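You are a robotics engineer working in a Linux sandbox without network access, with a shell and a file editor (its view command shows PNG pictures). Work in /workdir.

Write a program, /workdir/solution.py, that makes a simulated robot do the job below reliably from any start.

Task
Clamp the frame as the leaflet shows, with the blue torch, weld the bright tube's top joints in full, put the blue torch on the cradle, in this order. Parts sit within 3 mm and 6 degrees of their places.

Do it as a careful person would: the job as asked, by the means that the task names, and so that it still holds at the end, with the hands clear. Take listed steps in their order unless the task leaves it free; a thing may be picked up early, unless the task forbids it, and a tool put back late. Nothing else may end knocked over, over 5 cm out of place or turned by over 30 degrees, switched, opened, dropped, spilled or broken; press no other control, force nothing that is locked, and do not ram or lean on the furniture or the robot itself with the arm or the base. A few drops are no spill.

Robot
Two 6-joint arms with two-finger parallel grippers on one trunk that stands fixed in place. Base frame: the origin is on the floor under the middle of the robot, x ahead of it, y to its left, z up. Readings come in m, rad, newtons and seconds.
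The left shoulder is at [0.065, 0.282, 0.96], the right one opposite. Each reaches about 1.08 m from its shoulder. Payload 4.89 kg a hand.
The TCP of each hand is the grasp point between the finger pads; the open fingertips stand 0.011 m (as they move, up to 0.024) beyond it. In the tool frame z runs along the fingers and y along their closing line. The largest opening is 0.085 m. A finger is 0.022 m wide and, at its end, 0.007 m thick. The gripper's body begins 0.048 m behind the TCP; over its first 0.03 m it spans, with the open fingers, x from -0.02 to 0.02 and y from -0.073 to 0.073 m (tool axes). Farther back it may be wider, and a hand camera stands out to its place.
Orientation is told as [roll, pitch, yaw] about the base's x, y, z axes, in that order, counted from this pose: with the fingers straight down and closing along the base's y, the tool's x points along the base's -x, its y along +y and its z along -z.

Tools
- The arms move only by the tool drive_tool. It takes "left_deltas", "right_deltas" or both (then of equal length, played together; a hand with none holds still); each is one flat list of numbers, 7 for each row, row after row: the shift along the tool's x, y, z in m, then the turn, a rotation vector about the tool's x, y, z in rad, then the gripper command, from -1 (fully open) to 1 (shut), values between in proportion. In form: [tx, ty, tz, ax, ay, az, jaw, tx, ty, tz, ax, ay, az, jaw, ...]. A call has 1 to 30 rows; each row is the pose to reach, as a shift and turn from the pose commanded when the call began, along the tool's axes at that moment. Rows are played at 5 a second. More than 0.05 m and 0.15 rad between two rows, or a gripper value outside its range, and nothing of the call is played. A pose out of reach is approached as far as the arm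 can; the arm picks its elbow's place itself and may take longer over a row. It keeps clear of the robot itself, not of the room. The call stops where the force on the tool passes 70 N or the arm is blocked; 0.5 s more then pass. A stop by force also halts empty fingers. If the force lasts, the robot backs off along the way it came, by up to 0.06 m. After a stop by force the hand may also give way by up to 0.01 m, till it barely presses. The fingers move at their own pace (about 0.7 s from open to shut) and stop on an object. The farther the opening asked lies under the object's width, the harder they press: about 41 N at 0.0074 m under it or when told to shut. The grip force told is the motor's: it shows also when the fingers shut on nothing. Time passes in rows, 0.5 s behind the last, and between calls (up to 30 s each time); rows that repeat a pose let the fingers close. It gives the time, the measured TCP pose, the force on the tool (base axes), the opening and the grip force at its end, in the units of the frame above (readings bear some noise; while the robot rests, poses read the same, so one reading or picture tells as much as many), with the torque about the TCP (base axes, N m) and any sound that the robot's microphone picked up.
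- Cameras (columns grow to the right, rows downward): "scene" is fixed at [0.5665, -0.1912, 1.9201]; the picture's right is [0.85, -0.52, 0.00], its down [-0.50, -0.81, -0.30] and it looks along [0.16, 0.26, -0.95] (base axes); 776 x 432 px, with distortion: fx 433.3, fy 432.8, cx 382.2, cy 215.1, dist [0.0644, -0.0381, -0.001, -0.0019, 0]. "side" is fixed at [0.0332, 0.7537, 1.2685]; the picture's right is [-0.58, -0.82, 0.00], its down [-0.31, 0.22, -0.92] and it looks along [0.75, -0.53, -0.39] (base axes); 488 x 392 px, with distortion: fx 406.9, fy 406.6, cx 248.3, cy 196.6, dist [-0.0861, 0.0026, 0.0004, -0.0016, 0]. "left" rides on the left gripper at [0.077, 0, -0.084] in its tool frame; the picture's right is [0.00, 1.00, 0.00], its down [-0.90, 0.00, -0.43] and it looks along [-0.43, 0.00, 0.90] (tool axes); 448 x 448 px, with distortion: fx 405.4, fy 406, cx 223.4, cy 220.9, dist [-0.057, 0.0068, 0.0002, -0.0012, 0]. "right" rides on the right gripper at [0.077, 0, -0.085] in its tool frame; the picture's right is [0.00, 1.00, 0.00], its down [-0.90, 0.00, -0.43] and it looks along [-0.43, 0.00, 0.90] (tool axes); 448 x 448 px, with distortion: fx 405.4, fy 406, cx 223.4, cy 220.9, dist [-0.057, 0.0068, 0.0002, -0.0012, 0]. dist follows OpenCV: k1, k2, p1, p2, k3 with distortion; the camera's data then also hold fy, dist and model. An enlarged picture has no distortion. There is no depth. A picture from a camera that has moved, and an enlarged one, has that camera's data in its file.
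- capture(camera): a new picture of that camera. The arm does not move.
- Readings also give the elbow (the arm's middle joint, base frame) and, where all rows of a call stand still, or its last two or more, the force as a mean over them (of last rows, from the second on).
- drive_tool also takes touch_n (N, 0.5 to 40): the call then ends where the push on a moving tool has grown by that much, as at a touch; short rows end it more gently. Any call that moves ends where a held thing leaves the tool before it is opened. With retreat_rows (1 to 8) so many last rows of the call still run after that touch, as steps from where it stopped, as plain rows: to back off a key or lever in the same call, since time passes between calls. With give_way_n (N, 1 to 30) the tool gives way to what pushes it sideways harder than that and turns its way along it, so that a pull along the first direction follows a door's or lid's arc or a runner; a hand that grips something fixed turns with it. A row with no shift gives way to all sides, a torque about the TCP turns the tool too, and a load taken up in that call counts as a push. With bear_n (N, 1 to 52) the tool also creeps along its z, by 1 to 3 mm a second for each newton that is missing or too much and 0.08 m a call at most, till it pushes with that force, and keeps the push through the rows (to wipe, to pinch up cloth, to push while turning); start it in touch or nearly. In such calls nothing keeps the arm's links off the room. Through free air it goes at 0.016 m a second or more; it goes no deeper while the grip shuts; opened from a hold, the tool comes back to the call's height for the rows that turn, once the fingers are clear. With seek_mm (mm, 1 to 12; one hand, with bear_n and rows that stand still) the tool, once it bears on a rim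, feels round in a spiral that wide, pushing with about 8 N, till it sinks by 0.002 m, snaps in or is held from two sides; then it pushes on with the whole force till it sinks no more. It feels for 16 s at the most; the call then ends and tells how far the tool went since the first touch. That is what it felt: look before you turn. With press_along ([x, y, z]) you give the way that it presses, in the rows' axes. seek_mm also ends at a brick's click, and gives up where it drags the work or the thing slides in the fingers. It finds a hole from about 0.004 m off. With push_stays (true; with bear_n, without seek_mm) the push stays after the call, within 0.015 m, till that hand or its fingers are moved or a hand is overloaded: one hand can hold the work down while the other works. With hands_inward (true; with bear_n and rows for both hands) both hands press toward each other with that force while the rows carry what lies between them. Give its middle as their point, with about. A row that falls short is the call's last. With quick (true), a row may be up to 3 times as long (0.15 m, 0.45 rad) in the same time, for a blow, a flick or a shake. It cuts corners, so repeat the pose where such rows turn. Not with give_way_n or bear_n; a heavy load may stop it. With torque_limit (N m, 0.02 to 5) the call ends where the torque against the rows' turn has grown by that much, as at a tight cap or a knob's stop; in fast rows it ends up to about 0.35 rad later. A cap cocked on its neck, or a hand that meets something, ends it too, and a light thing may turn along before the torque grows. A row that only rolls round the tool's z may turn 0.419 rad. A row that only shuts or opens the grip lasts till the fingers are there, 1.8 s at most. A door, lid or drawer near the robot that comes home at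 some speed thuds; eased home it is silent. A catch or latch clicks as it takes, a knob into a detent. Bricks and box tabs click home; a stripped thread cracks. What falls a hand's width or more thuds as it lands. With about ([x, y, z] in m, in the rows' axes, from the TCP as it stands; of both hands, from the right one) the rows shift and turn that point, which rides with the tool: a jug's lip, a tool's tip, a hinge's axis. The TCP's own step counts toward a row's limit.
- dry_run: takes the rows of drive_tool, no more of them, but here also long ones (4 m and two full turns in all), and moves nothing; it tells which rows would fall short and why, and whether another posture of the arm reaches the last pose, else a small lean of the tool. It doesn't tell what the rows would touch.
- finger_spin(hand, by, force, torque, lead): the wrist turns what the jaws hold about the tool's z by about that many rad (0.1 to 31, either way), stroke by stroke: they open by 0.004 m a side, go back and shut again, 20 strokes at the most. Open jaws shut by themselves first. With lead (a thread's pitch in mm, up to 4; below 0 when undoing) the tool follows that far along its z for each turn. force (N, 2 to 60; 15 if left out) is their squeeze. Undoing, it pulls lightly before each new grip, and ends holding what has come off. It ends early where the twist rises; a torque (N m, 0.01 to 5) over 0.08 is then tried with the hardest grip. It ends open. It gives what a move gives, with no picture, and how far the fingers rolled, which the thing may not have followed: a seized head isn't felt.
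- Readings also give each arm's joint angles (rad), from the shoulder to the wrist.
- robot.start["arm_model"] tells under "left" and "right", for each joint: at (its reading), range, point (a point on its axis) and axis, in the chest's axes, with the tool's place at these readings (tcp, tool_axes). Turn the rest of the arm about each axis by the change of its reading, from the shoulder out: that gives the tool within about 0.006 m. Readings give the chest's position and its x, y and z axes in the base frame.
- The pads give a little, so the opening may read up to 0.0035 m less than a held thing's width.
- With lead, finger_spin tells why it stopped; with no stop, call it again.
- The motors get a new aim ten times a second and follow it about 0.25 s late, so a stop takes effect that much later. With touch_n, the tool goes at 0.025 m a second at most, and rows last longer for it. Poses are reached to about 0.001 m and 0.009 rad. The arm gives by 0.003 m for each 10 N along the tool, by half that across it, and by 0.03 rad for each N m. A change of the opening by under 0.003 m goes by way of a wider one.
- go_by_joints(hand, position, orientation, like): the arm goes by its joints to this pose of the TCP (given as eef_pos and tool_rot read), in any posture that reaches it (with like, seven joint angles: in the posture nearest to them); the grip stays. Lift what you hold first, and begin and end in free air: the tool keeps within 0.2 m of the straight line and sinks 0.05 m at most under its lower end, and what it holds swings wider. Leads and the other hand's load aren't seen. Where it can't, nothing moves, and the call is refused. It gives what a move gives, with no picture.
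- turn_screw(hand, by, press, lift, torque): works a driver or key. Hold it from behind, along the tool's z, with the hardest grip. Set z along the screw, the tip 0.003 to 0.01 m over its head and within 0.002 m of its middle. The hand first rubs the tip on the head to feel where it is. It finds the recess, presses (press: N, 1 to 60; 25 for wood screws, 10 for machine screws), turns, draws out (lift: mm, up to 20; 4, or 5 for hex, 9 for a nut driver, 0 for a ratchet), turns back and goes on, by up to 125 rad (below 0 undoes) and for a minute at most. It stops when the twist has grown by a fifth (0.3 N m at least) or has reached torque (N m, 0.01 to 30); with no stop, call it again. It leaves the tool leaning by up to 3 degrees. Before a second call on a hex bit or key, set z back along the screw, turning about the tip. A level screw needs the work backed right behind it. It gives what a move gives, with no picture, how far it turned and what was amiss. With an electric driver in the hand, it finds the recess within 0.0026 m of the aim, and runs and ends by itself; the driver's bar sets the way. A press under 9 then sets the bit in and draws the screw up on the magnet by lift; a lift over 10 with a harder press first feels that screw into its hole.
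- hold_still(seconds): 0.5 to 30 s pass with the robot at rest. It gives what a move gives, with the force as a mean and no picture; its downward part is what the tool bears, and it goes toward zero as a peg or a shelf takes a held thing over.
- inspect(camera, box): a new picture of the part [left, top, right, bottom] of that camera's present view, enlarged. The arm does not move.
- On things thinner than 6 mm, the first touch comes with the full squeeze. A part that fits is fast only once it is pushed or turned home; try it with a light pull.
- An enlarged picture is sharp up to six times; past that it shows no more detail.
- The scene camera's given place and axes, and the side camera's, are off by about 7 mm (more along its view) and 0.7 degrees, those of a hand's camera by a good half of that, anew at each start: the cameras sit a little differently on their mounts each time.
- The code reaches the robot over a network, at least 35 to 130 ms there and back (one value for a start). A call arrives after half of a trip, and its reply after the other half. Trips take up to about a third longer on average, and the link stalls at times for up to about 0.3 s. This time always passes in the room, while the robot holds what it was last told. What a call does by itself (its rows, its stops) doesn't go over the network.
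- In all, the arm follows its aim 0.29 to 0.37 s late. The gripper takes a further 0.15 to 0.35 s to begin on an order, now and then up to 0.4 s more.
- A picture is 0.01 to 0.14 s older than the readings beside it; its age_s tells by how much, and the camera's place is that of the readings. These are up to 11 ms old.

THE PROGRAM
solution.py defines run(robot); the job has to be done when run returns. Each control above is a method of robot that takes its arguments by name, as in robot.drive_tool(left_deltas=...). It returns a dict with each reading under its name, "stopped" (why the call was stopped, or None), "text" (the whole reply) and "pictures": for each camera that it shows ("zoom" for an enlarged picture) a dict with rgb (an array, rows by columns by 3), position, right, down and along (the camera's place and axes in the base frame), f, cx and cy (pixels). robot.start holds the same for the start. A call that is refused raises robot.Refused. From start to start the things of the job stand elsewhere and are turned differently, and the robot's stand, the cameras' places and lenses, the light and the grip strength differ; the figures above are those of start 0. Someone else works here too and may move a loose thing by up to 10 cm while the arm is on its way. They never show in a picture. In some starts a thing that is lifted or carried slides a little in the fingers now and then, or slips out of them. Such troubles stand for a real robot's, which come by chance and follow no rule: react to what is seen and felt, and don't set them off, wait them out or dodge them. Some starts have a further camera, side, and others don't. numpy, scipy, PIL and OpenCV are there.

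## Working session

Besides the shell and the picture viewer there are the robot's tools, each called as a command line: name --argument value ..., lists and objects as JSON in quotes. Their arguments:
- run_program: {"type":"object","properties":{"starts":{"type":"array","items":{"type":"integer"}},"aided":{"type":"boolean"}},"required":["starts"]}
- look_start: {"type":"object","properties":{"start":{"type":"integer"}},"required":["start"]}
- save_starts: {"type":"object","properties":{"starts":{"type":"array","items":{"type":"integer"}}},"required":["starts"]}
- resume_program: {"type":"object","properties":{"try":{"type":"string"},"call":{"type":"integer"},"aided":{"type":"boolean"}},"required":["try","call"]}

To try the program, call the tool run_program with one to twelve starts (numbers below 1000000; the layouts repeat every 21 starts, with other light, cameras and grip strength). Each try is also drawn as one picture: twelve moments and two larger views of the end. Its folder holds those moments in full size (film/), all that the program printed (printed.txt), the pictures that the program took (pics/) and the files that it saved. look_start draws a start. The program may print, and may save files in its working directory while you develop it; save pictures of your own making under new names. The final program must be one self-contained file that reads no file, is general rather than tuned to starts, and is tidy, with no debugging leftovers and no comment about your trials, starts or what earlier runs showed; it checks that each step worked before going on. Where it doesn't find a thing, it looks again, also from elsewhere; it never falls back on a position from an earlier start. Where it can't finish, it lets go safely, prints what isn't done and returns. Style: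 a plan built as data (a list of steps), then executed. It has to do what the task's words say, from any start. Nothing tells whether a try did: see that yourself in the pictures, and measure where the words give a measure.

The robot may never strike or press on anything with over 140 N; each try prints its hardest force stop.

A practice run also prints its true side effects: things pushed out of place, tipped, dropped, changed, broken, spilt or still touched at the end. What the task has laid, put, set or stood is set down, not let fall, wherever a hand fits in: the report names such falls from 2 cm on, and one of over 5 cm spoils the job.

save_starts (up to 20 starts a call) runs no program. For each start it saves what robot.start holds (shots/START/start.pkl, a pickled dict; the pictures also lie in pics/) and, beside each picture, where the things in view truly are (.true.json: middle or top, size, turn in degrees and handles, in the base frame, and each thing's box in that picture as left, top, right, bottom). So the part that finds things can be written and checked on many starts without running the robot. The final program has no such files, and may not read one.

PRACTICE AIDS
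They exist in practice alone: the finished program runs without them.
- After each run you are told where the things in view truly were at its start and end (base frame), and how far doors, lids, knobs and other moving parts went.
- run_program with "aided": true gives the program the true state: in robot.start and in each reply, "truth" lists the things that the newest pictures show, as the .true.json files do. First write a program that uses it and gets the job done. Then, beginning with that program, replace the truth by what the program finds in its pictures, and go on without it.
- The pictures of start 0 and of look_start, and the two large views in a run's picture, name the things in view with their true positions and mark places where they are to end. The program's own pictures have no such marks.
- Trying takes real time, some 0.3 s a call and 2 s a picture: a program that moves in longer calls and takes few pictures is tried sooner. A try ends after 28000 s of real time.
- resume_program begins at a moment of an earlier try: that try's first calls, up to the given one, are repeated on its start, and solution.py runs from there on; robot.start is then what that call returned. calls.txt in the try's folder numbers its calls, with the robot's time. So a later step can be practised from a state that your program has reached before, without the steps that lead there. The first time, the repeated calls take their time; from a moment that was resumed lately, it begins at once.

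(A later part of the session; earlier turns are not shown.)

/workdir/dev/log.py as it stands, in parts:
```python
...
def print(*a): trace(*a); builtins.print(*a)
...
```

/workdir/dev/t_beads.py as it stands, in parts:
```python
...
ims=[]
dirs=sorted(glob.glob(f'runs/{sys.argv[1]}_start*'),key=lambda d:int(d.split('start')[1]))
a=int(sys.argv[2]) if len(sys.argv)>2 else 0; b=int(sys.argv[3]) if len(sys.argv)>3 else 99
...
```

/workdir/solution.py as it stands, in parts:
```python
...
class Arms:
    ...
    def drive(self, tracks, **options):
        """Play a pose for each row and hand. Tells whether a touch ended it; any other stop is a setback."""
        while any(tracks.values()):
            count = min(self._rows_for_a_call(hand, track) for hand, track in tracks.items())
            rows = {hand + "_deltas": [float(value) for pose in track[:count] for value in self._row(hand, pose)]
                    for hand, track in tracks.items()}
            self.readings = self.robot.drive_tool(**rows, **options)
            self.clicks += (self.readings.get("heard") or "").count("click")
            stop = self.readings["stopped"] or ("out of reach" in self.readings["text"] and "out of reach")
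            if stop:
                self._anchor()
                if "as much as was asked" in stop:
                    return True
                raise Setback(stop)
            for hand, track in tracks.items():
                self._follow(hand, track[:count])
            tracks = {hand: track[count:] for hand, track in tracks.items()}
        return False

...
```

run_program --starts '[122,123,124,125,126,127,128,129,130,131,132,133]'

```text
start 122: the program ran to its end; ended at 928 s after 390 calls; force stops 0; side effects: none; picture: runs/042_start122/film.png
truly, at the start (base frame, m): yellow nest middle [0.637, 0.127, 0.754], turned 2.0 degrees; yellow nest middle [0.636, -0.066, 0.754], turned 30.0 degrees; yellow nest middle [0.693, -0.208, 0.756], turned -147.0 degrees; yellow nest middle [0.82, -0.239, 0.756], turned 0.0 degrees; dark beam middle [0.92, 0.22, 0.752], turned 176.0 degrees; dark beam middle [0.694, 0.368, 0.752], turned 61.0 degrees; bright tube middle [0.843, 0.479, 0.752], turned -47.0 degrees; blue torch middle [0.925, -0.359, 0.806], turned -90.0 degrees; cradle top [0.925, -0.37, 0.813], turned -90.0 degrees; left fixture clamp arm middle [0.817, 0.118, 0.861], turned to 80.0 degrees (shut -2.0, open 82.0); left fixture clamp lever middle [0.817, 0.213, 0.833], turned to 60.0 degrees (shut 0.0, open 60.0); right fixture clamp lever middle [0.817, -0.213, 0.833], turned to 60.0 degrees (shut 0.0, open 60.0); right fixture clamp arm middle [0.817, -0.118, 0.861], turned to 80.0 degrees (shut -2.0, open 82.0); blue torch trigger middle [0.925, -0.34, 0.853], slid to -0.0 (shut 0.0, open 0.005)
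truly, at the end (base frame, m): yellow nest middle [0.767, 0.075, 0.776], turned -90.0 degrees; yellow nest middle [0.923, -0.075, 0.776], turned 90.0 degrees; yellow nest middle [0.923, 0.075, 0.776], turned 90.0 degrees; yellow nest middle [0.767, -0.075, 0.776], turned -90.0 degrees; dark beam middle [0.845, 0.075, 0.79], turned -180.0 degrees; dark beam middle [0.845, -0.075, 0.79], turned 0.0 degrees; bright tube middle [0.87, 0.001, 0.79], turned -90.0 degrees; blue torch middle [0.925, -0.358, 0.806], turned -90.0 degrees; cradle top [0.925, -0.37, 0.813], turned -90.0 degrees
truly, parts that move: left fixture clamp arm turns from -2 (shut) to 82 (open) degrees: 80 at the start, 0 to 80 on the way, 0 at the end; left fixture clamp lever turns from 0 (shut) to 60 (open) degrees: 60 at the start, -0 to 60 on the way, 0 at the end; right fixture clamp lever turns from 0 (shut) to 60 (open) degrees: 60 at the start, -0 to 60 on the way, 0 at the end; right fixture clamp arm turns from -2 (shut) to 82 (open) degrees: 80 at the start, 0 to 80 on the way, 0 at the end; blue torch trigger slides from 0 (shut) to 5 (open) mm: -0 at the start, -0 to -0 on the way, -0 at the end; orange welder switch turns from 0 (shut) to 90 (open) degrees: 90 at the start, 90 to 90 on the way, 90 at the end; orange welder dial turns from -120 (shut) to 120 (open) degrees: -0 at the start, -0 to -0 on the way, -0 at the end

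start 123: the program ran to its end; ended at 775 s after 347 calls; force stops 0; side effects: none; picture: runs/042_start123/film.png
truly, at the start (base frame, m): yellow nest middle [0.936, 0.461, 0.756], turned -100.0 degrees; yellow nest middle [0.742, -0.174, 0.756], turned 78.0 degrees; yellow nest middle [0.726, 0.002, 0.757], turned 0.0 degrees; yellow nest middle [0.816, -0.16, 0.756], turned 108.0 degrees; dark beam middle [0.959, 0.32, 0.752], turned -3.0 degrees; dark beam middle [0.905, 0.389, 0.752], turned 170.0 degrees; bright tube middle [0.749, 0.291, 0.752], turned 47.0 degrees; blue torch middle [0.975, -0.309, 0.806], turned -90.0 degrees; cradle top [0.975, -0.32, 0.813], turned -90.0 degrees; left fixture clamp arm middle [0.867, 0.168, 0.861], turned to 80.0 degrees (shut -2.0, open 82.0); left fixture clamp lever middle [0.867, 0.263, 0.833], turned to 60.0 degrees (shut 0.0, open 60.0); right fixture clamp lever middle [0.867, -0.163, 0.833], turned to 60.0 degrees (shut 0.0, open 60.0); right fixture clamp arm middle [0.867, -0.068, 0.861], turned to 80.0 degrees (shut -2.0, open 82.0)
truly, at the end (base frame, m): yellow nest middle [0.817, -0.025, 0.776], turned -90.0 degrees; yellow nest middle [0.973, 0.125, 0.776], turned 90.0 degrees; yellow nest middle [0.817, 0.125, 0.776], turned -90.0 degrees; yellow nest middle [0.973, -0.025, 0.776], turned 90.0 degrees; dark beam middle [0.895, 0.125, 0.79], turned 0.0 degrees; dark beam middle [0.894, -0.025, 0.79], turned 180.0 degrees; bright tube middle [0.92, 0.051, 0.79], turned 90.0 degrees; blue torch middle [0.975, -0.308, 0.806], turned -91.0 degrees; cradle top [0.975, -0.32, 0.813], turned -90.0 degrees
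truly, parts that move: left fixture clamp arm turns from -2 (shut) to 82 (open) degrees: 80 at the start, 0 to 80 on the way, 0 at the end; left fixture clamp lever turns from 0 (shut) to 60 (open) degrees: 60 at the start, -0 to 60 on the way, 0 at the end; right fixture clamp lever turns from 0 (shut) to 60 (open) degrees: 60 at the start, -0 to 60 on the way, 0 at the end; right fixture clamp arm turns from -2 (shut) to 82 (open) degrees: 80 at the start, 0 to 80 on the way, 0 at the end; blue torch trigger slides from 0 (shut) to 5 (open) mm: -0 at the start, -0 to -0 on the way, -0 at the end; orange welder switch turns from 0 (shut) to 90 (open) degrees: 90 at the start, 90 to 90 on the way, 90 at the end; orange welder dial turns from -120 (shut) to 120 (open) degrees: -0 at the start, -0 to -0 on the way, -0 at the end
lay the torch on its cradle: the torch cannot be put in its place as it is held

start 124: the program ran to its end; ended at 875 s after 371 calls; force stops 0; side effects: none; picture: runs/042_start124/film.png
truly, at the start (base frame, m): yellow nest middle [1.021, 0.218, 0.756], turned -8.0 degrees; yellow nest middle [1.016, -0.005, 0.756], turned -48.0 degrees; yellow nest middle [0.795, -0.304, 0.756], turned -155.0 degrees; yellow nest middle [0.702, -0.239, 0.756], turned -26.0 degrees; dark beam middle [0.868, 0.477, 0.752], turned 160.0 degrees; dark beam middle [0.959, 0.375, 0.752], turned 6.0 degrees; bright tube middle [0.758, 0.218, 0.752], turned 154.0 degrees; blue torch middle [0.925, -0.359, 0.806], turned -90.0 degrees; cradle top [0.925, -0.37, 0.813], turned -90.0 degrees; right fixture clamp lever middle [0.817, -0.213, 0.833], turned to 60.0 degrees (shut 0.0, open 60.0); right fixture clamp arm middle [0.817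, -0.118, 0.861], turned to 80.0 degrees (shut -2.0, open 82.0); blue torch trigger middle [0.925, -0.34, 0.853], slid to -0.0 (shut 0.0, open 0.005); left fixture clamp arm middle [0.817, 0.118, 0.861], turned to 80.0 degrees (shut -2.0, open 82.0); left fixture clamp lever middle [0.817, 0.213, 0.833], turned to 60.0 degrees (shut 0.0, open 60.0)
truly, at the end (base frame, m): yellow nest middle [0.767, 0.075, 0.776], turned -90.0 degrees; yellow nest middle [0.767, -0.075, 0.776], turned -90.0 degrees; yellow nest middle [0.923, -0.075, 0.776], turned 90.0 degrees; yellow nest middle [0.923, 0.075, 0.776], turned 90.0 degrees; dark beam middle [0.845, 0.075, 0.79], turned -180.0 degrees; dark beam middle [0.844, -0.075, 0.79], turned 0.0 degrees; bright tube middle [0.87, 0.001, 0.79], turned 90.0 degrees; blue torch middle [0.926, -0.358, 0.806], turned -90.0 degrees; cradle top [0.925, -0.37, 0.813], turned -90.0 degrees
truly, parts that move: right fixture clamp lever turns from 0 (shut) to 60 (open) degrees: 60 at the start, -0 to 60 on the way, 0 at the end; right fixture clamp arm turns from -2 (shut) to 82 (open) degrees: 80 at the start, 0 to 80 on the way, 0 at the end; blue torch trigger slides from 0 (shut) to 5 (open) mm: -0 at the start, -0 to -0 on the way, -0 at the end; left fixture clamp arm turns from -2 (shut) to 82 (open) degrees: 80 at the start, 0 to 80 on the way, 0 at the end; left fixture clamp lever turns from 0 (shut) to 60 (open) degrees: 60 at the start, -0 to 60 on the way, 0 at the end; orange welder switch turns from 0 (shut) to 90 (open) degrees: 90 at the start, 90 to 90 on the way, 90 at the end; orange welder dial turns from -120 (shut) to 120 (open) degrees: -0 at the start, -0 to -0 on the way, -0 at the end

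start 125: the program ran to its end; ended at 1086 s after 462 calls; force stops 0; side effects: none; picture: runs/042_start125/film.png
truly, at the start (base frame, m): yellow nest middle [0.7, 0.143, 0.754], turned -75.0 degrees; yellow nest middle [1.019, -0.099, 0.756], turned -5.0 degrees; yellow nest middle [0.749, -0.292, 0.756], turned -153.0 degrees; yellow nest middle [0.837, -0.322, 0.756], turned 48.0 degrees; dark beam middle [0.721, 0.305, 0.752], turned -81.0 degrees; dark beam middle [0.938, 0.188, 0.752], turned 28.0 degrees; bright tube middle [0.874, 0.302, 0.752], turned 163.0 degrees; blue torch middle [0.925, -0.409, 0.806], turned -90.0 degrees; cradle top [0.925, -0.42, 0.813], turned -90.0 degrees; right fixture clamp lever middle [0.817, -0.263, 0.833], turned to 60.0 degrees (shut 0.0, open 60.0); left fixture clamp arm middle [0.817, 0.068, 0.861], turned to 80.0 degrees (shut -2.0, open 82.0); right fixture clamp arm middle [0.817, -0.168, 0.861], turned to 80.0 degrees (shut -2.0, open 82.0); left fixture clamp lever middle [0.817, 0.163, 0.833], turned to 60.0 degrees (shut 0.0, open 60.0); blue torch trigger middle [0.925, -0.39, 0.853], slid to -0.0 (shut 0.0, open 0.005)
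truly, at the end (base frame, m): yellow nest middle [0.923, 0.025, 0.776], turned 90.0 degrees; yellow nest middle [0.767, -0.125, 0.776], turned -90.0 degrees; yellow nest middle [0.767, 0.025, 0.776], turned -90.0 degrees; yellow nest middle [0.923, -0.125, 0.776], turned 90.0 degrees; dark beam middle [0.845, 0.025, 0.79], turned 180.0 degrees; dark beam middle [0.845, -0.125, 0.79], turned 180.0 degrees; bright tube middle [0.871, -0.05, 0.79], turned 90.0 degrees; blue torch middle [0.926, -0.408, 0.806], turned -90.0 degrees; cradle top [0.925, -0.42, 0.813], turned -90.0 degrees
truly, parts that move: right fixture clamp lever turns from 0 (shut) to 60 (open) degrees: 60 at the start, -0 to 60 on the way, 0 at the end; left fixture clamp arm turns from -2 (shut) to 82 (open) degrees: 80 at the start, 0 to 80 on the way, 0 at the end; right fixture clamp arm turns from -2 (shut) to 82 (open) degrees: 80 at the start, 0 to 80 on the way, 0 at the end; left fixture clamp lever turns from 0 (shut) to 60 (open) degrees: 60 at the start, -0 to 60 on the way, 0 at the end; blue torch trigger slides from 0 (shut) to 5 (open) mm: -0 at the start, -0 to -0 on the way, -0 at the end; orange welder switch turns from 0 (shut) to 90 (open) degrees: 90 at the start, 90 to 90 on the way, 90 at the end; orange welder dial turns from -120 (shut) to 120 (open) degrees: -0 at the start, -0 to -0 on the way, -0 at the end
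seat the far right nest: the fingers did not close well on the nest

start 126: the program ran to its end; ended at 804 s after 343 calls; force stops 0; side effects: none; picture: runs/042_start126/film.png
truly, at the start (base frame, m): yellow nest middle [0.671, 0.374, 0.756], turned -94.0 degrees; yellow nest middle [0.637, 0.136, 0.754], turned 10.0 degrees; yellow nest middle [0.684, 0.306, 0.756], turned -89.0 degrees; yellow nest middle [0.771, -0.178, 0.756], turned -105.0 degrees; dark beam middle [0.833, 0.452, 0.752], turned 153.0 degrees; dark beam middle [0.915, 0.582, 0.752], turned -172.0 degrees; bright tube middle [0.677, 0.494, 0.752], turned 114.0 degrees; blue torch middle [0.925, -0.259, 0.806], turned -90.0 degrees; cradle top [0.925, -0.27, 0.813], turned -90.0 degrees; right fixture clamp lever middle [0.817, -0.113, 0.833], turned to 60.0 degrees (shut 0.0, open 60.0); right fixture clamp arm middle [0.817, -0.018, 0.861], turned to 80.0 degrees (shut -2.0, open 82.0); blue torch trigger middle [0.925, -0.24, 0.853], slid to -0.0 (shut 0.0, open 0.005); left fixture clamp lever middle [0.817, 0.313, 0.833], turned to 60.0 degrees (shut 0.0, open 60.0); left fixture clamp arm middle [0.817, 0.218, 0.861], turned to 80.0 degrees (shut -2.0, open 82.0)
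truly, at the end (base frame, m): yellow nest middle [0.923, 0.175, 0.776], turned 90.0 degrees; yellow nest middle [0.767, 0.175, 0.776], turned -90.0 degrees; yellow nest middle [0.923, 0.025, 0.776], turned 90.0 degrees; yellow nest middle [0.767, 0.025, 0.776], turned -90.0 degrees; dark beam middle [0.846, 0.025, 0.79], turned 180.0 degrees; dark beam middle [0.845, 0.175, 0.79], turned 180.0 degrees; bright tube middle [0.87, 0.1, 0.79], turned 90.0 degrees; blue torch middle [0.925, -0.258, 0.806], turned -90.0 degrees; cradle top [0.925, -0.27, 0.813], turned -90.0 degrees
truly, parts that move: right fixture clamp lever turns from 0 (shut) to 60 (open) degrees: 60 at the start, -0 to 60 on the way, 0 at the end; right fixture clamp arm turns from -2 (shut) to 82 (open) degrees: 80 at the start, 0 to 80 on the way, 0 at the end; blue torch trigger slides from 0 (shut) to 5 (open) mm: -0 at the start, -0 to -0 on the way, -0 at the end; left fixture clamp lever turns from 0 (shut) to 60 (open) degrees: 60 at the start, -0 to 60 on the way, 0 at the end; left fixture clamp arm turns from -2 (shut) to 82 (open) degrees: 80 at the start, 0 to 80 on the way, 0 at the end; orange welder switch turns from 0 (shut) to 90 (open) degrees: 90 at the start, 90 to 90 on the way, 90 at the end; orange welder dial turns from -120 (shut) to 120 (open) degrees: -0 at the start, -0 to -0 on the way, -0 at the end

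start 127: the program ran to its end; ended at 842 s after 359 calls; force stops 0; side effects: none; picture: runs/042_start127/film.png
truly, at the start (base frame, m): yellow nest middle [0.695, 0.396, 0.756], turned -89.0 degrees; yellow nest middle [0.639, 0.084, 0.757], turned 57.0 degrees; yellow nest middle [0.712, -0.031, 0.756], turned 0.0 degrees; yellow nest middle [0.743, -0.314, 0.756], turned -1.0 degrees; dark beam middle [0.928, 0.328, 0.752], turned 160.0 degrees; dark beam middle [0.905, 0.523, 0.752], turned 135.0 degrees; bright tube middle [0.739, 0.291, 0.752], turned 122.0 degrees; blue torch middle [0.925, -0.309, 0.806], turned -90.0 degrees; cradle top [0.925, -0.32, 0.813], turned -90.0 degrees; left fixture clamp lever middle [0.817, 0.263, 0.833], turned to 60.0 degrees (shut 0.0, open 60.0); right fixture clamp lever middle [0.817, -0.163, 0.833], turned to 60.0 degrees (shut 0.0, open 60.0); right fixture clamp arm middle [0.817, -0.068, 0.861], turned to 80.0 degrees (shut -2.0, open 82.0); left fixture clamp arm middle [0.817, 0.168, 0.861], turned to 80.0 degrees (shut -2.0, open 82.0); blue torch trigger middle [0.925, -0.29, 0.853], slid to -0.0 (shut 0.0, open 0.005)
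truly, at the end (base frame, m): yellow nest middle [0.923, 0.125, 0.776], turned 90.0 degrees; yellow nest middle [0.767, 0.125, 0.776], turned -90.0 degrees; yellow nest middle [0.767, -0.025, 0.776], turned -90.0 degrees; yellow nest middle [0.923, -0.025, 0.776], turned 90.0 degrees; dark beam middle [0.845, -0.025, 0.79], turned -180.0 degrees; dark beam middle [0.845, 0.125, 0.79], turned -180.0 degrees; bright tube middle [0.87, 0.05, 0.79], turned 90.0 degrees; blue torch middle [0.925, -0.308, 0.806], turned -90.0 degrees; cradle top [0.925, -0.32, 0.813], turned -90.0 degrees
truly, parts that move: left fixture clamp lever turns from 0 (shut) to 60 (open) degrees: 60 at the start, -0 to 60 on the way, 0 at the end; right fixture clamp lever turns from 0 (shut) to 60 (open) degrees: 60 at the start, -0 to 60 on the way, 0 at the end; right fixture clamp arm turns from -2 (shut) to 82 (open) degrees: 80 at the start, 0 to 80 on the way, 0 at the end; left fixture clamp arm turns from -2 (shut) to 82 (open) degrees: 80 at the start, 0 to 80 on the way, 0 at the end; blue torch trigger slides from 0 (shut) to 5 (open) mm: -0 at the start, -0 to 0.6 on the way, -0 at the end; orange welder switch turns from 0 (shut) to 90 (open) degrees: 90 at the start, 90 to 90 on the way, 90 at the end; orange welder dial turns from -120 (shut) to 120 (open) degrees: -0 at the start, -0 to -0 on the way, -0 at the end

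start 128: the program ran to its end; ended at 973 s after 420 calls; force stops 0; side effects: none; picture: runs/042_start128/film.png
truly, at the start (base frame, m): yellow nest middle [0.683, 0.018, 0.754], turned 12.0 degrees; yellow nest middle [0.819, -0.346, 0.756], turned 41.0 degrees; yellow nest middle [0.909, -0.31, 0.756], turned -100.0 degrees; yellow nest middle [1.036, -0.203, 0.756], turned -64.0 degrees; dark beam middle [0.912, 0.247, 0.752], turned 167.0 degrees; dark beam middle [0.95, 0.322, 0.752], turned 1.0 degrees; bright tube middle [0.946, 0.421, 0.752], turned 0.0 degrees; blue torch middle [0.975, -0.409, 0.806], turned -90.0 degrees; cradle top [0.975, -0.42, 0.813], turned -90.0 degrees; left fixture clamp lever middle [0.867, 0.163, 0.833], turned to 60.0 degrees (shut 0.0, open 60.0); left fixture clamp arm middle [0.867, 0.068, 0.861], turned to 80.0 degrees (shut -2.0, open 82.0); right fixture clamp lever middle [0.867, -0.263, 0.833], turned to 60.0 degrees (shut 0.0, open 60.0); right fixture clamp arm middle [0.867, -0.168, 0.861], turned to 80.0 degrees (shut -2.0, open 82.0)
truly, at the end (base frame, m): yellow nest middle [0.973, 0.025, 0.776], turned 90.0 degrees; yellow nest middle [0.973, -0.125, 0.776], turned 90.0 degrees; yellow nest middle [0.817, 0.025, 0.776], turned -90.0 degrees; yellow nest middle [0.817, -0.125, 0.776], turned -90.0 degrees; dark beam middle [0.895, -0.124, 0.79], turned -180.0 degrees; dark beam middle [0.896, 0.025, 0.79], turned 0.0 degrees; bright tube middle [0.92, -0.049, 0.79], turned 90.0 degrees; blue torch middle [0.975, -0.41, 0.806], turned -91.0 degrees; cradle top [0.975, -0.42, 0.813], turned -90.0 degrees
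truly, parts that move: left fixture clamp lever turns from 0 (shut) to 60 (open) degrees: 60 at the start, -0 to 60 on the way, 0 at the end; left fixture clamp arm turns from -2 (shut) to 82 (open) degrees: 80 at the start, 0 to 80 on the way, 0 at the end; right fixture clamp lever turns from 0 (shut) to 60 (open) degrees: 60 at the start, -0 to 60 on the way, 0 at the end; right fixture clamp arm turns from -2 (shut) to 82 (open) degrees: 80 at the start, 0 to 80 on the way, 0 at the end; blue torch trigger slides from 0 (shut) to 5 (open) mm: -0 at the start, -0 to 0.8 on the way, -0 at the end; orange welder switch turns from 0 (shut) to 90 (open) degrees: 90 at the start, 90 to 90 on the way, 90 at the end; orange welder dial turns from -120 (shut) to 120 (open) degrees: -0 at the start, -0 to -0 on the way, -0 at the end
lay the bright tube in its saddles: stopped in row 8 (right hand): the held thing left the tool; the commanded pose is now the measured one

start 129: the program ran to its end; ended at 966 s after 394 calls; force stops 0; side effects: none; picture: runs/042_start129/film.png
truly, at the start (base frame, m): yellow nest middle [0.65, 0.198, 0.754], turned 61.0 degrees; yellow nest middle [0.634, -0.073, 0.754], turned 37.0 degrees; yellow nest middle [0.755, -0.37, 0.756], turned -172.0 degrees; yellow nest middle [0.846, -0.257, 0.756], turned -93.0 degrees; dark beam middle [0.884, 0.282, 0.752], turned 167.0 degrees; dark beam middle [0.84, 0.445, 0.752], turned -68.0 degrees; bright tube middle [0.734, 0.322, 0.752], turned 103.0 degrees; blue torch middle [0.925, -0.359, 0.806], turned -90.0 degrees; cradle top [0.925, -0.37, 0.813], turned -90.0 degrees; right fixture clamp lever middle [0.817, -0.213, 0.833], turned to 60.0 degrees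 (shut 0.0, open 60.0); right fixture clamp arm middle [0.817, -0.118, 0.861], turned to 80.0 degrees (shut -2.0, open 82.0); left fixture clamp arm middle [0.817, 0.118, 0.861], turned to 80.0 degrees (shut -2.0, open 82.0); left fixture clamp lever middle [0.817, 0.213, 0.833], turned to 60.0 degrees (shut 0.0, open 60.0); blue torch trigger middle [0.925, -0.34, 0.853], slid to -0.0 (shut 0.0, open 0.005)
truly, at the end (base frame, m): yellow nest middle [0.767, -0.075, 0.776], turned -90.0 degrees; yellow nest middle [0.923, 0.075, 0.776], turned 90.0 degrees; yellow nest middle [0.767, 0.075, 0.776], turned -90.0 degrees; yellow nest middle [0.923, -0.075, 0.776], turned 90.0 degrees; dark beam middle [0.845, -0.074, 0.79], turned -180.0 degrees; dark beam middle [0.845, 0.075, 0.79], turned -180.0 degrees; bright tube middle [0.87, 0.001, 0.79], turned 90.0 degrees; blue torch middle [0.925, -0.357, 0.806], turned -90.0 degrees; cradle top [0.925, -0.37, 0.813], turned -90.0 degrees
truly, parts that move: right fixture clamp lever turns from 0 (shut) to 60 (open) degrees: 60 at the start, -0 to 60 on the way, 0 at the end; right fixture clamp arm turns from -2 (shut) to 82 (open) degrees: 80 at the start, 0 to 80 on the way, 0 at the end; left fixture clamp arm turns from -2 (shut) to 82 (open) degrees: 80 at the start, 0 to 80 on the way, 0 at the end; left fixture clamp lever turns from 0 (shut) to 60 (open) degrees: 60 at the start, -0 to 60 on the way, 0 at the end; blue torch trigger slides from 0 (shut) to 5 (open) mm: -0 at the start, -0 to -0 on the way, -0 at the end; orange welder switch turns from 0 (shut) to 90 (open) degrees: 90 at the start, 90 to 90 on the way, 90 at the end; orange welder dial turns from -120 (shut) to 120 (open) degrees: -0 at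 the start, -0 to -0 on the way, -0 at the end
lay the right beam in its nests: stopped in row 8 (left hand): the held thing left the tool; the commanded pose is now the measured one

start 130: the program ran to its end; ended at 1119 s after 452 calls; force stops 0; side effects: none; picture: runs/042_start130/film.png
truly, at the start (base frame, m): yellow nest middle [0.676, 0.082, 0.757], turned 0.0 degrees; yellow nest middle [1.022, -0.085, 0.756], turned -18.0 degrees; yellow nest middle [0.631, -0.165, 0.754], turned -162.0 degrees; yellow nest middle [0.719, -0.39, 0.756], turned 72.0 degrees; dark beam middle [1.038, 0.201, 0.752], turned 94.0 degrees; dark beam middle [0.831, 0.142, 0.752], turned -180.0 degrees; bright tube middle [0.69, 0.192, 0.752], turned -172.0 degrees; blue torch middle [0.925, -0.409, 0.806], turned -90.0 degrees; cradle top [0.925, -0.42, 0.813], turned -90.0 degrees; left fixture clamp arm middle [0.817, 0.068, 0.861], turned to 80.0 degrees (shut -2.0, open 82.0); left fixture clamp lever middle [0.817, 0.163, 0.833], turned to 60.0 degrees (shut 0.0, open 60.0); right fixture clamp lever middle [0.817, -0.263, 0.833], turned to 60.0 degrees (shut 0.0, open 60.0); right fixture clamp arm middle [0.817, -0.168, 0.861], turned to 80.0 degrees (shut -2.0, open 82.0)
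truly, at the end (base frame, m): yellow nest middle [0.923, 0.025, 0.776], turned 90.0 degrees; yellow nest middle [0.767, -0.125, 0.776], turned -90.0 degrees; yellow nest middle [0.767, 0.025, 0.776], turned -90.0 degrees; yellow nest middle [0.923, -0.125, 0.776], turned 90.0 degrees; dark beam middle [0.845, 0.025, 0.79], turned 180.0 degrees; dark beam middle [0.845, -0.125, 0.79], turned 0.0 degrees; bright tube middle [0.87, -0.05, 0.79], turned -90.0 degrees; blue torch middle [0.925, -0.408, 0.806], turned -90.0 degrees; cradle top [0.925, -0.42, 0.813], turned -90.0 degrees
truly, parts that move: left fixture clamp arm turns from -2 (shut) to 82 (open) degrees: 80 at the start, 0 to 80 on the way, 0 at the end; left fixture clamp lever turns from 0 (shut) to 60 (open) degrees: 60 at the start, -0 to 60 on the way, 0 at the end; right fixture clamp lever turns from 0 (shut) to 60 (open) degrees: 60 at the start, -0 to 60 on the way, 0 at the end; right fixture clamp arm turns from -2 (shut) to 82 (open) degrees: 80 at the start, 0 to 80 on the way, 0 at the end; blue torch trigger slides from 0 (shut) to 5 (open) mm: -0 at the start, -0 to -0 on the way, -0 at the end; orange welder switch turns from 0 (shut) to 90 (open) degrees: 90 at the start, 90 to 90 on the way, 90 at the end; orange welder dial turns from -120 (shut) to 120 (open) degrees: -0 at the start, -0 to -0 on the way, -0 at the end
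seat the far right nest: the nest has moved
lay the left beam in its nests: the beam cannot be put in its place as it is held

start 131: the program ran to its end; ended at 1004 s after 414 calls; force stops 0; side effects: none; picture: runs/042_start131/film.png
truly, at the start (base frame, m): yellow nest middle [0.738, 0.28, 0.756], turned 155.0 degrees; yellow nest middle [0.807, 0.339, 0.756], turned -7.0 degrees; yellow nest middle [0.77, -0.17, 0.756], turned -124.0 degrees; yellow nest middle [0.78, -0.369, 0.756], turned -174.0 degrees; dark beam middle [0.847, 0.41, 0.752], turned -177.0 degrees; dark beam middle [0.954, 0.264, 0.752], turned -23.0 degrees; bright tube middle [0.99, 0.514, 0.752], turned 23.0 degrees; blue torch middle [0.925, -0.309, 0.806], turned -90.0 degrees; cradle top [0.925, -0.32, 0.813], turned -90.0 degrees; right fixture clamp lever middle [0.817, -0.163, 0.833], turned to 60.0 degrees (shut 0.0, open 60.0); right fixture clamp arm middle [0.817, -0.068, 0.861], turned to 80.0 degrees (shut -2.0, open 82.0); left fixture clamp arm middle [0.817, 0.168, 0.861], turned to 80.0 degrees (shut -2.0, open 82.0); left fixture clamp lever middle [0.817, 0.263, 0.833], turned to 60.0 degrees (shut 0.0, open 60.0); blue torch trigger middle [0.925, -0.29, 0.853], slid to -0.0 (shut 0.0, open 0.005)
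truly, at the end (base frame, m): yellow nest middle [0.768, 0.125, 0.776], turned -90.0 degrees; yellow nest middle [0.923, 0.125, 0.776], turned 89.0 degrees; yellow nest middle [0.767, -0.025, 0.776], turned -90.0 degrees; yellow nest middle [0.923, -0.025, 0.776], turned 90.0 degrees; dark beam middle [0.845, 0.125, 0.79], turned 0.0 degrees; dark beam middle [0.845, -0.026, 0.79], turned 0.0 degrees; bright tube middle [0.87, 0.049, 0.79], turned -90.0 degrees; blue torch middle [0.925, -0.309, 0.806], turned -90.0 degrees; cradle top [0.925, -0.32, 0.813], turned -90.0 degrees
truly, parts that move: right fixture clamp lever turns from 0 (shut) to 60 (open) degrees: 60 at the start, -0 to 60 on the way, 0 at the end; right fixture clamp arm turns from -2 (shut) to 82 (open) degrees: 80 at the start, 0 to 80 on the way, 0 at the end; left fixture clamp arm turns from -2 (shut) to 82 (open) degrees: 80 at the start, 0 to 80 on the way, 0 at the end; left fixture clamp lever turns from 0 (shut) to 60 (open) degrees: 60 at the start, -0 to 60 on the way, 0 at the end; blue torch trigger slides from 0 (shut) to 5 (open) mm: -0 at the start, -0 to 0.8 on the way, -0 at the end; orange welder switch turns from 0 (shut) to 90 (open) degrees: 90 at the start, 90 to 90 on the way, 90 at the end; orange welder dial turns from -120 (shut) to 120 (open) degrees: -0 at the start, -0 to -0 on the way, -0 at the end
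lay the left beam in its nests: stopped in row 19 (left hand): the held thing left the tool; the commanded pose is now the measured one
lay the left beam in its nests: stopped in row 11 (left hand): the held thing left the tool; the commanded pose is now the measured one

start 132: the program ran to its end; ended at 974 s after 428 calls; force stops 0; side effects: none; picture: runs/042_start132/film.png
truly, at the start (base frame, m): yellow nest middle [0.877, 0.407, 0.756], turned 106.0 degrees; yellow nest middle [0.791, 0.303, 0.756], turned -134.0 degrees; yellow nest middle [0.781, -0.186, 0.756], turned 6.0 degrees; yellow nest middle [0.832, -0.111, 0.756], turned 95.0 degrees; dark beam middle [0.915, 0.58, 0.752], turned -171.0 degrees; dark beam middle [0.79, 0.486, 0.752], turned 163.0 degrees; bright tube middle [0.745, 0.409, 0.752], turned 5.0 degrees; blue torch middle [0.925, -0.259, 0.806], turned -90.0 degrees; cradle top [0.925, -0.27, 0.813], turned -90.0 degrees; left fixture clamp arm middle [0.817, 0.218, 0.861], turned to 80.0 degrees (shut -2.0, open 82.0); left fixture clamp lever middle [0.817, 0.313, 0.833], turned to 60.0 degrees (shut 0.0, open 60.0); right fixture clamp lever middle [0.817, -0.113, 0.833], turned to 60.0 degrees (shut 0.0, open 60.0); right fixture clamp arm middle [0.817, -0.018, 0.861], turned to 80.0 degrees (shut -2.0, open 82.0); blue torch trigger middle [0.925, -0.24, 0.853], slid to -0.0 (shut 0.0, open 0.005)
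truly, at the end (base frame, m): yellow nest middle [0.923, 0.175, 0.776], turned 90.0 degrees; yellow nest middle [0.767, 0.025, 0.776], turned -90.0 degrees; yellow nest middle [0.767, 0.175, 0.776], turned -90.0 degrees; yellow nest middle [0.923, 0.025, 0.776], turned 90.0 degrees; dark beam middle [0.845, 0.176, 0.79], turned 180.0 degrees; dark beam middle [0.845, 0.024, 0.79], turned 180.0 degrees; bright tube middle [0.87, 0.1, 0.79], turned -90.0 degrees; blue torch middle [0.924, -0.257, 0.806], turned -90.0 degrees; cradle top [0.925, -0.27, 0.813], turned -90.0 degrees
truly, parts that move: left fixture clamp arm turns from -2 (shut) to 82 (open) degrees: 80 at the start, 0 to 80 on the way, 0 at the end; left fixture clamp lever turns from 0 (shut) to 60 (open) degrees: 60 at the start, -0 to 60 on the way, 0 at the end; right fixture clamp lever turns from 0 (shut) to 60 (open) degrees: 60 at the start, -0 to 60 on the way, 0 at the end; right fixture clamp arm turns from -2 (shut) to 82 (open) degrees: 80 at the start, 0 to 80 on the way, 0 at the end; blue torch trigger slides from 0 (shut) to 5 (open) mm: -0 at the start, -0 to 0.4 on the way, -0 at the end; orange welder switch turns from 0 (shut) to 90 (open) degrees: 90 at the start, 90 to 90 on the way, 90 at the end; orange welder dial turns from -120 (shut) to 120 (open) degrees: -0 at the start, -0 to -0 on the way, -0 at the end
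seat the near right nest: stopped in row 2 (left hand): the held thing left the tool; the commanded pose is now the measured one

start 133: the program ran to its end; ended at 923 s after 389 calls; force stops 0; side effects: none; picture: runs/042_start133/film.png
truly, at the start (base frame, m): yellow nest middle [0.68, 0.191, 0.757], turned -3.0 degrees; yellow nest middle [0.753, -0.205, 0.756], turned 70.0 degrees; yellow nest middle [0.846, -0.263, 0.756], turned 6.0 degrees; yellow nest middle [0.732, -0.297, 0.756], turned 61.0 degrees; dark beam middle [0.934, 0.477, 0.752], turned 34.0 degrees; dark beam middle [0.84, 0.277, 0.752], turned -108.0 degrees; bright tube middle [0.697, 0.319, 0.752], turned -83.0 degrees; blue torch middle [0.925, -0.359, 0.806], turned -90.0 degrees; cradle top [0.925, -0.37, 0.813], turned -90.0 degrees; right fixture clamp lever middle [0.817, -0.213, 0.833], turned to 60.0 degrees (shut 0.0, open 60.0); right fixture clamp arm middle [0.817, -0.118, 0.861], turned to 80.0 degrees (shut -2.0, open 82.0); left fixture clamp lever middle [0.817, 0.213, 0.833], turned to 60.0 degrees (shut 0.0, open 60.0); left fixture clamp arm middle [0.817, 0.118, 0.861], turned to 80.0 degrees (shut -2.0, open 82.0); blue torch trigger middle [0.925, -0.34, 0.853], slid to -0.0 (shut 0.0, open 0.005)
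truly, at the end (base frame, m): yellow nest middle [0.923, 0.075, 0.776], turned 90.0 degrees; yellow nest middle [0.767, 0.075, 0.776], turned -90.0 degrees; yellow nest middle [0.767, -0.075, 0.776], turned -90.0 degrees; yellow nest middle [0.922, -0.075, 0.776], turned 90.0 degrees; dark beam middle [0.845, 0.074, 0.79], turned 0.0 degrees; dark beam middle [0.844, -0.076, 0.79], turned 0.0 degrees; bright tube middle [0.871, 0.0, 0.79], turned -90.0 degrees; blue torch middle [0.925, -0.358, 0.806], turned -90.0 degrees; cradle top [0.925, -0.37, 0.813], turned -90.0 degrees
truly, parts that move: right fixture clamp lever turns from 0 (shut) to 60 (open) degrees: 60 at the start, -0 to 60 on the way, 0 at the end; right fixture clamp arm turns from -2 (shut) to 82 (open) degrees: 80 at the start, 0 to 80 on the way, 0 at the end; left fixture clamp lever turns from 0 (shut) to 60 (open) degrees: 60 at the start, -0 to 60 on the way, 0 at the end; left fixture clamp arm turns from -2 (shut) to 82 (open) degrees: 80 at the start, 0 to 80 on the way, 0 at the end; blue torch trigger slides from 0 (shut) to 5 (open) mm: -0 at the start, -0 to -0 on the way, -0 at the end; orange welder switch turns from 0 (shut) to 90 (open) degrees: 90 at the start, 90 to 90 on the way, 90 at the end; orange welder dial turns from -120 (shut) to 120 (open) degrees: -0 at the start, -0 to -0 on the way, -0 at the end
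seat the near right nest: stopped in row 8 (right hand): the held thing left the tool; the commanded pose is now the measured one
seat the near right nest: the nest has moved
lay the bright tube in its saddles: stopped in row 8 (left hand): the held thing left the tool; the commanded pose is now the measured one
```

```bash
cd /workdir && cmp solution.py runs/042_start122/solution.py && echo same && cat runs/042_start122/pics/$(ls runs/042_start122/pics | grep json | tail -1) | head -c 700; echo; python3 - <<'E'
import glob,json,numpy as np
for f in sorted(glob.glob('runs/042_start122/pics/*_zoom.json'))[-28:]:
    c=json.load(open(f)); print(f[-13:-10],round(c['f']),np.round(c['position'],3),np.round(c['along'],2))
E
tail -n 70 runs/042_start122/calls.txt | tr '\n' ';' | sed 's/drive_tool/D/g; s/inspect/I/g'
```

```text
same
{"position": [0.6756, -0.2157, 1.0157], "right": [0.5007, 0.8656, 0.0021], "down": [0.4909, -0.2861, 0.8229], "along": [0.7129, -0.411, -0.5682], "f": 400.6, "cx": 217.3, "cy": 226.0, "age_s": 0.044}
351 842 [0.87  0.008 1.949] [-0.14  0.05 -0.99]
352 868 [0.87  0.008 1.949] [-0.14  0.05 -0.99]
354 392 [ 0.73  -0.472  1.083] [ 0.57  0.32 -0.76]
356 402 [ 0.677 -0.216  1.014] [ 0.71 -0.41 -0.57]
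360 391 [ 0.925 -0.495  0.92 ] [ 0.    0.82 -0.57]
366 391 [ 0.809 -0.099  1.084] [ 0.16  0.35 -0.92]
367 391 [ 0.809 -0.099  1.084] [ 0.16  0.35 -0.92]
369 411 [0.484 0.049 1.008] [ 0.97 -0.22 -0.14]
370 2155 [0.484 0.05  1.008] [ 0.97 -0.22 -0.14]
372 1796 [0.756 0.174 1.069] [ 0.37 -0.44 -0.82]
380 391 [ 0.811 -0.098  1.055] [ 0.16  0.35 -0.92]
382 391 [ 0.81  -0.098  1.054] [ 0.16  0.35 -0.92]
388 1562 [0.828 0.137 0.991] [ 0.21 -0.37 -0.9 ]
391 391 [ 0.816 -0.22   1.088] [ 0.09  0.34 -0.94]
392 391 [ 0.816 -0.22   1.088] [ 0.09  0.34 -0.94]
394 427 [0.544 0.017 1.082] [ 0.81 -0.48 -0.34]
395 2183 [0.545 0.018 1.082] [ 0.81 -0.48 -0.33]
398 1206 [0.818 0.09  0.985] [ 0.22 -0.77 -0.6 ]
405 391 [ 0.774 -0.205  1.058] [ 0.17  0.29 -0.94]
407 391 [ 0.773 -0.206  1.059] [ 0.17  0.3  -0.94]
415 1562 [0.804 0.053 0.962] [ 0.32 -0.56 -0.76]
421 391 [ 0.925 -0.494  0.908] [ 0.01  0.82 -0.57]
423 513 [ 0.575 -0.158  0.876] [ 0.86 -0.5  -0.08]
432 824 [0.87  0.008 1.949] [-0.14  0.05 -0.99]
433 842 [0.87  0.008 1.949] [-0.14  0.05 -0.99]
434 868 [0.87  0.008 1.949] [-0.14  0.05 -0.99]
437 394 [ 0.728 -0.474  1.081] [ 0.56  0.33 -0.76]
439 401 [ 0.676 -0.216  1.016] [ 0.71 -0.41 -0.57]
321 765.4 s I;322 769.3 s D;323 769.4 s I;324 771.5 s I;325 776.0 s D;326 776.1 s I;327 780.9 s D;328 782.1 s D;329 784.1 s D;330 788.6 s D;331 791.1 s D;332 793.0 s D;333 793.1 s I;334 795.1 s D;335 795.1 s I;336 801.9 s D;337 804.2 s D;338 808.6 s D;339 810.2 s D;340 816.2 s D;341 816.2 s I;342 822.7 s D;343 824.6 s D;344 824.7 s I;345 824.8 s I;346 829.0 s D;347 829.1 s I;348 830.6 s I;349 833.2 s D;350 833.3 s I;351 838.1 s D;352 839.8 s D;353 841.1 s D;354 846.1 s D;355 848.6 s D;356 850.6 s D;357 850.6 s I;358 852.6 s D;359 852.7 s I;360 859.5 s D;361 861.8 s D;362 866.5 s D;363 868.4 s D;364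 870.3 s D;365 875.2 s D;366 875.3 s I;367 880.1 s D;368 882.0 s D;369 884.8 s D;370 886.3 s D;371 888.7 s D;372 888.7 s I;373 893.7 s D;374 893.8 s I;375 897.9 s D;376 899.0 s D;377 902.5 s D;378 904.1 s D;379 906.0 s D;380 910.9 s D;381 912.7 s D;382 917.3 s D;383 917.3 s I;384 917.4 s I;385 917.5 s I;386 921.4 s D;387 921.4 s I;388 924.5 s D;389 924.6 s I;390 928.4 s D;
```

```bash
cd /workdir && cat > dev/t_final.py <<'E'
"usage: t_final.py RUNNO: the picture taken after each pass, from a run without logs"
import glob,json,sys,cv2,numpy as np
ims=[]
for d in sorted(glob.glob(f'runs/{sys.argv[1]}_start*'),key=lambda d:int(d.split('start')[1])):
    calls=[(int(a),float(b),c) for a,b,_,c in (l.split()[:4] for l in open(d+'/calls.txt') if l.split()[0].isdigit())]
    pics=sorted(glob.glob(d+'/pics/*_zoom.png')); ins=[k for k,c in enumerate(calls) if c[2]=='inspect']
    assert len(pics)==len(ins),(d,len(pics),len(ins))
    pic=dict(zip(ins,pics)); n=0
    for k in range(len(calls)//2,len(calls)-4):
        if [c[2][0] for c in calls[k:k+4]]==list('idid') and calls[k+1][1]-calls[k][1]<2.5:
            J=lambda i: json.load(open(pic[i][:-4]+'.json'))
            if np.linalg.norm(np.subtract(J(k)['position'],J(k+2)['position']))<0.004:
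                i=min(i for i in ins if i>k+3); im=cv2.imread(pic[i]); im=(255*(im/255.)**.75).astype(np.uint8)[60:370,30:418]
                cv2.putText(im,f"{d.split('_')[1]} pass {n+1} ({calls[k+3][1]-calls[k+2][1]:.1f}s) {pic[i][-12:-9]}",(4,16),0,.5,(0,255,255),1); ims.append(im); n+=1
    print(d,n,'passes')
for name,part in (('m1.png',ims[:16]),('m2.png',ims[16:])):
    part=part+[0*ims[0]]*(-len(part)%4)
    if part: cv2.imwrite(name,np.vstack([np.hstack(part[i:i+4]) for i in range(0,len(part),4)]))
E
timeout 200 python3 dev/t_final.py 042
```

```text
runs/042_start122 2 passes
runs/042_start123 2 passes
runs/042_start124 2 passes
runs/042_start125 2 passes
runs/042_start126 2 passes
runs/042_start127 3 passes
runs/042_start128 2 passes
runs/042_start129 2 passes
runs/042_start130 2 passes
runs/042_start131 2 passes
runs/042_start132 3 passes
runs/042_start133 2 passes
```

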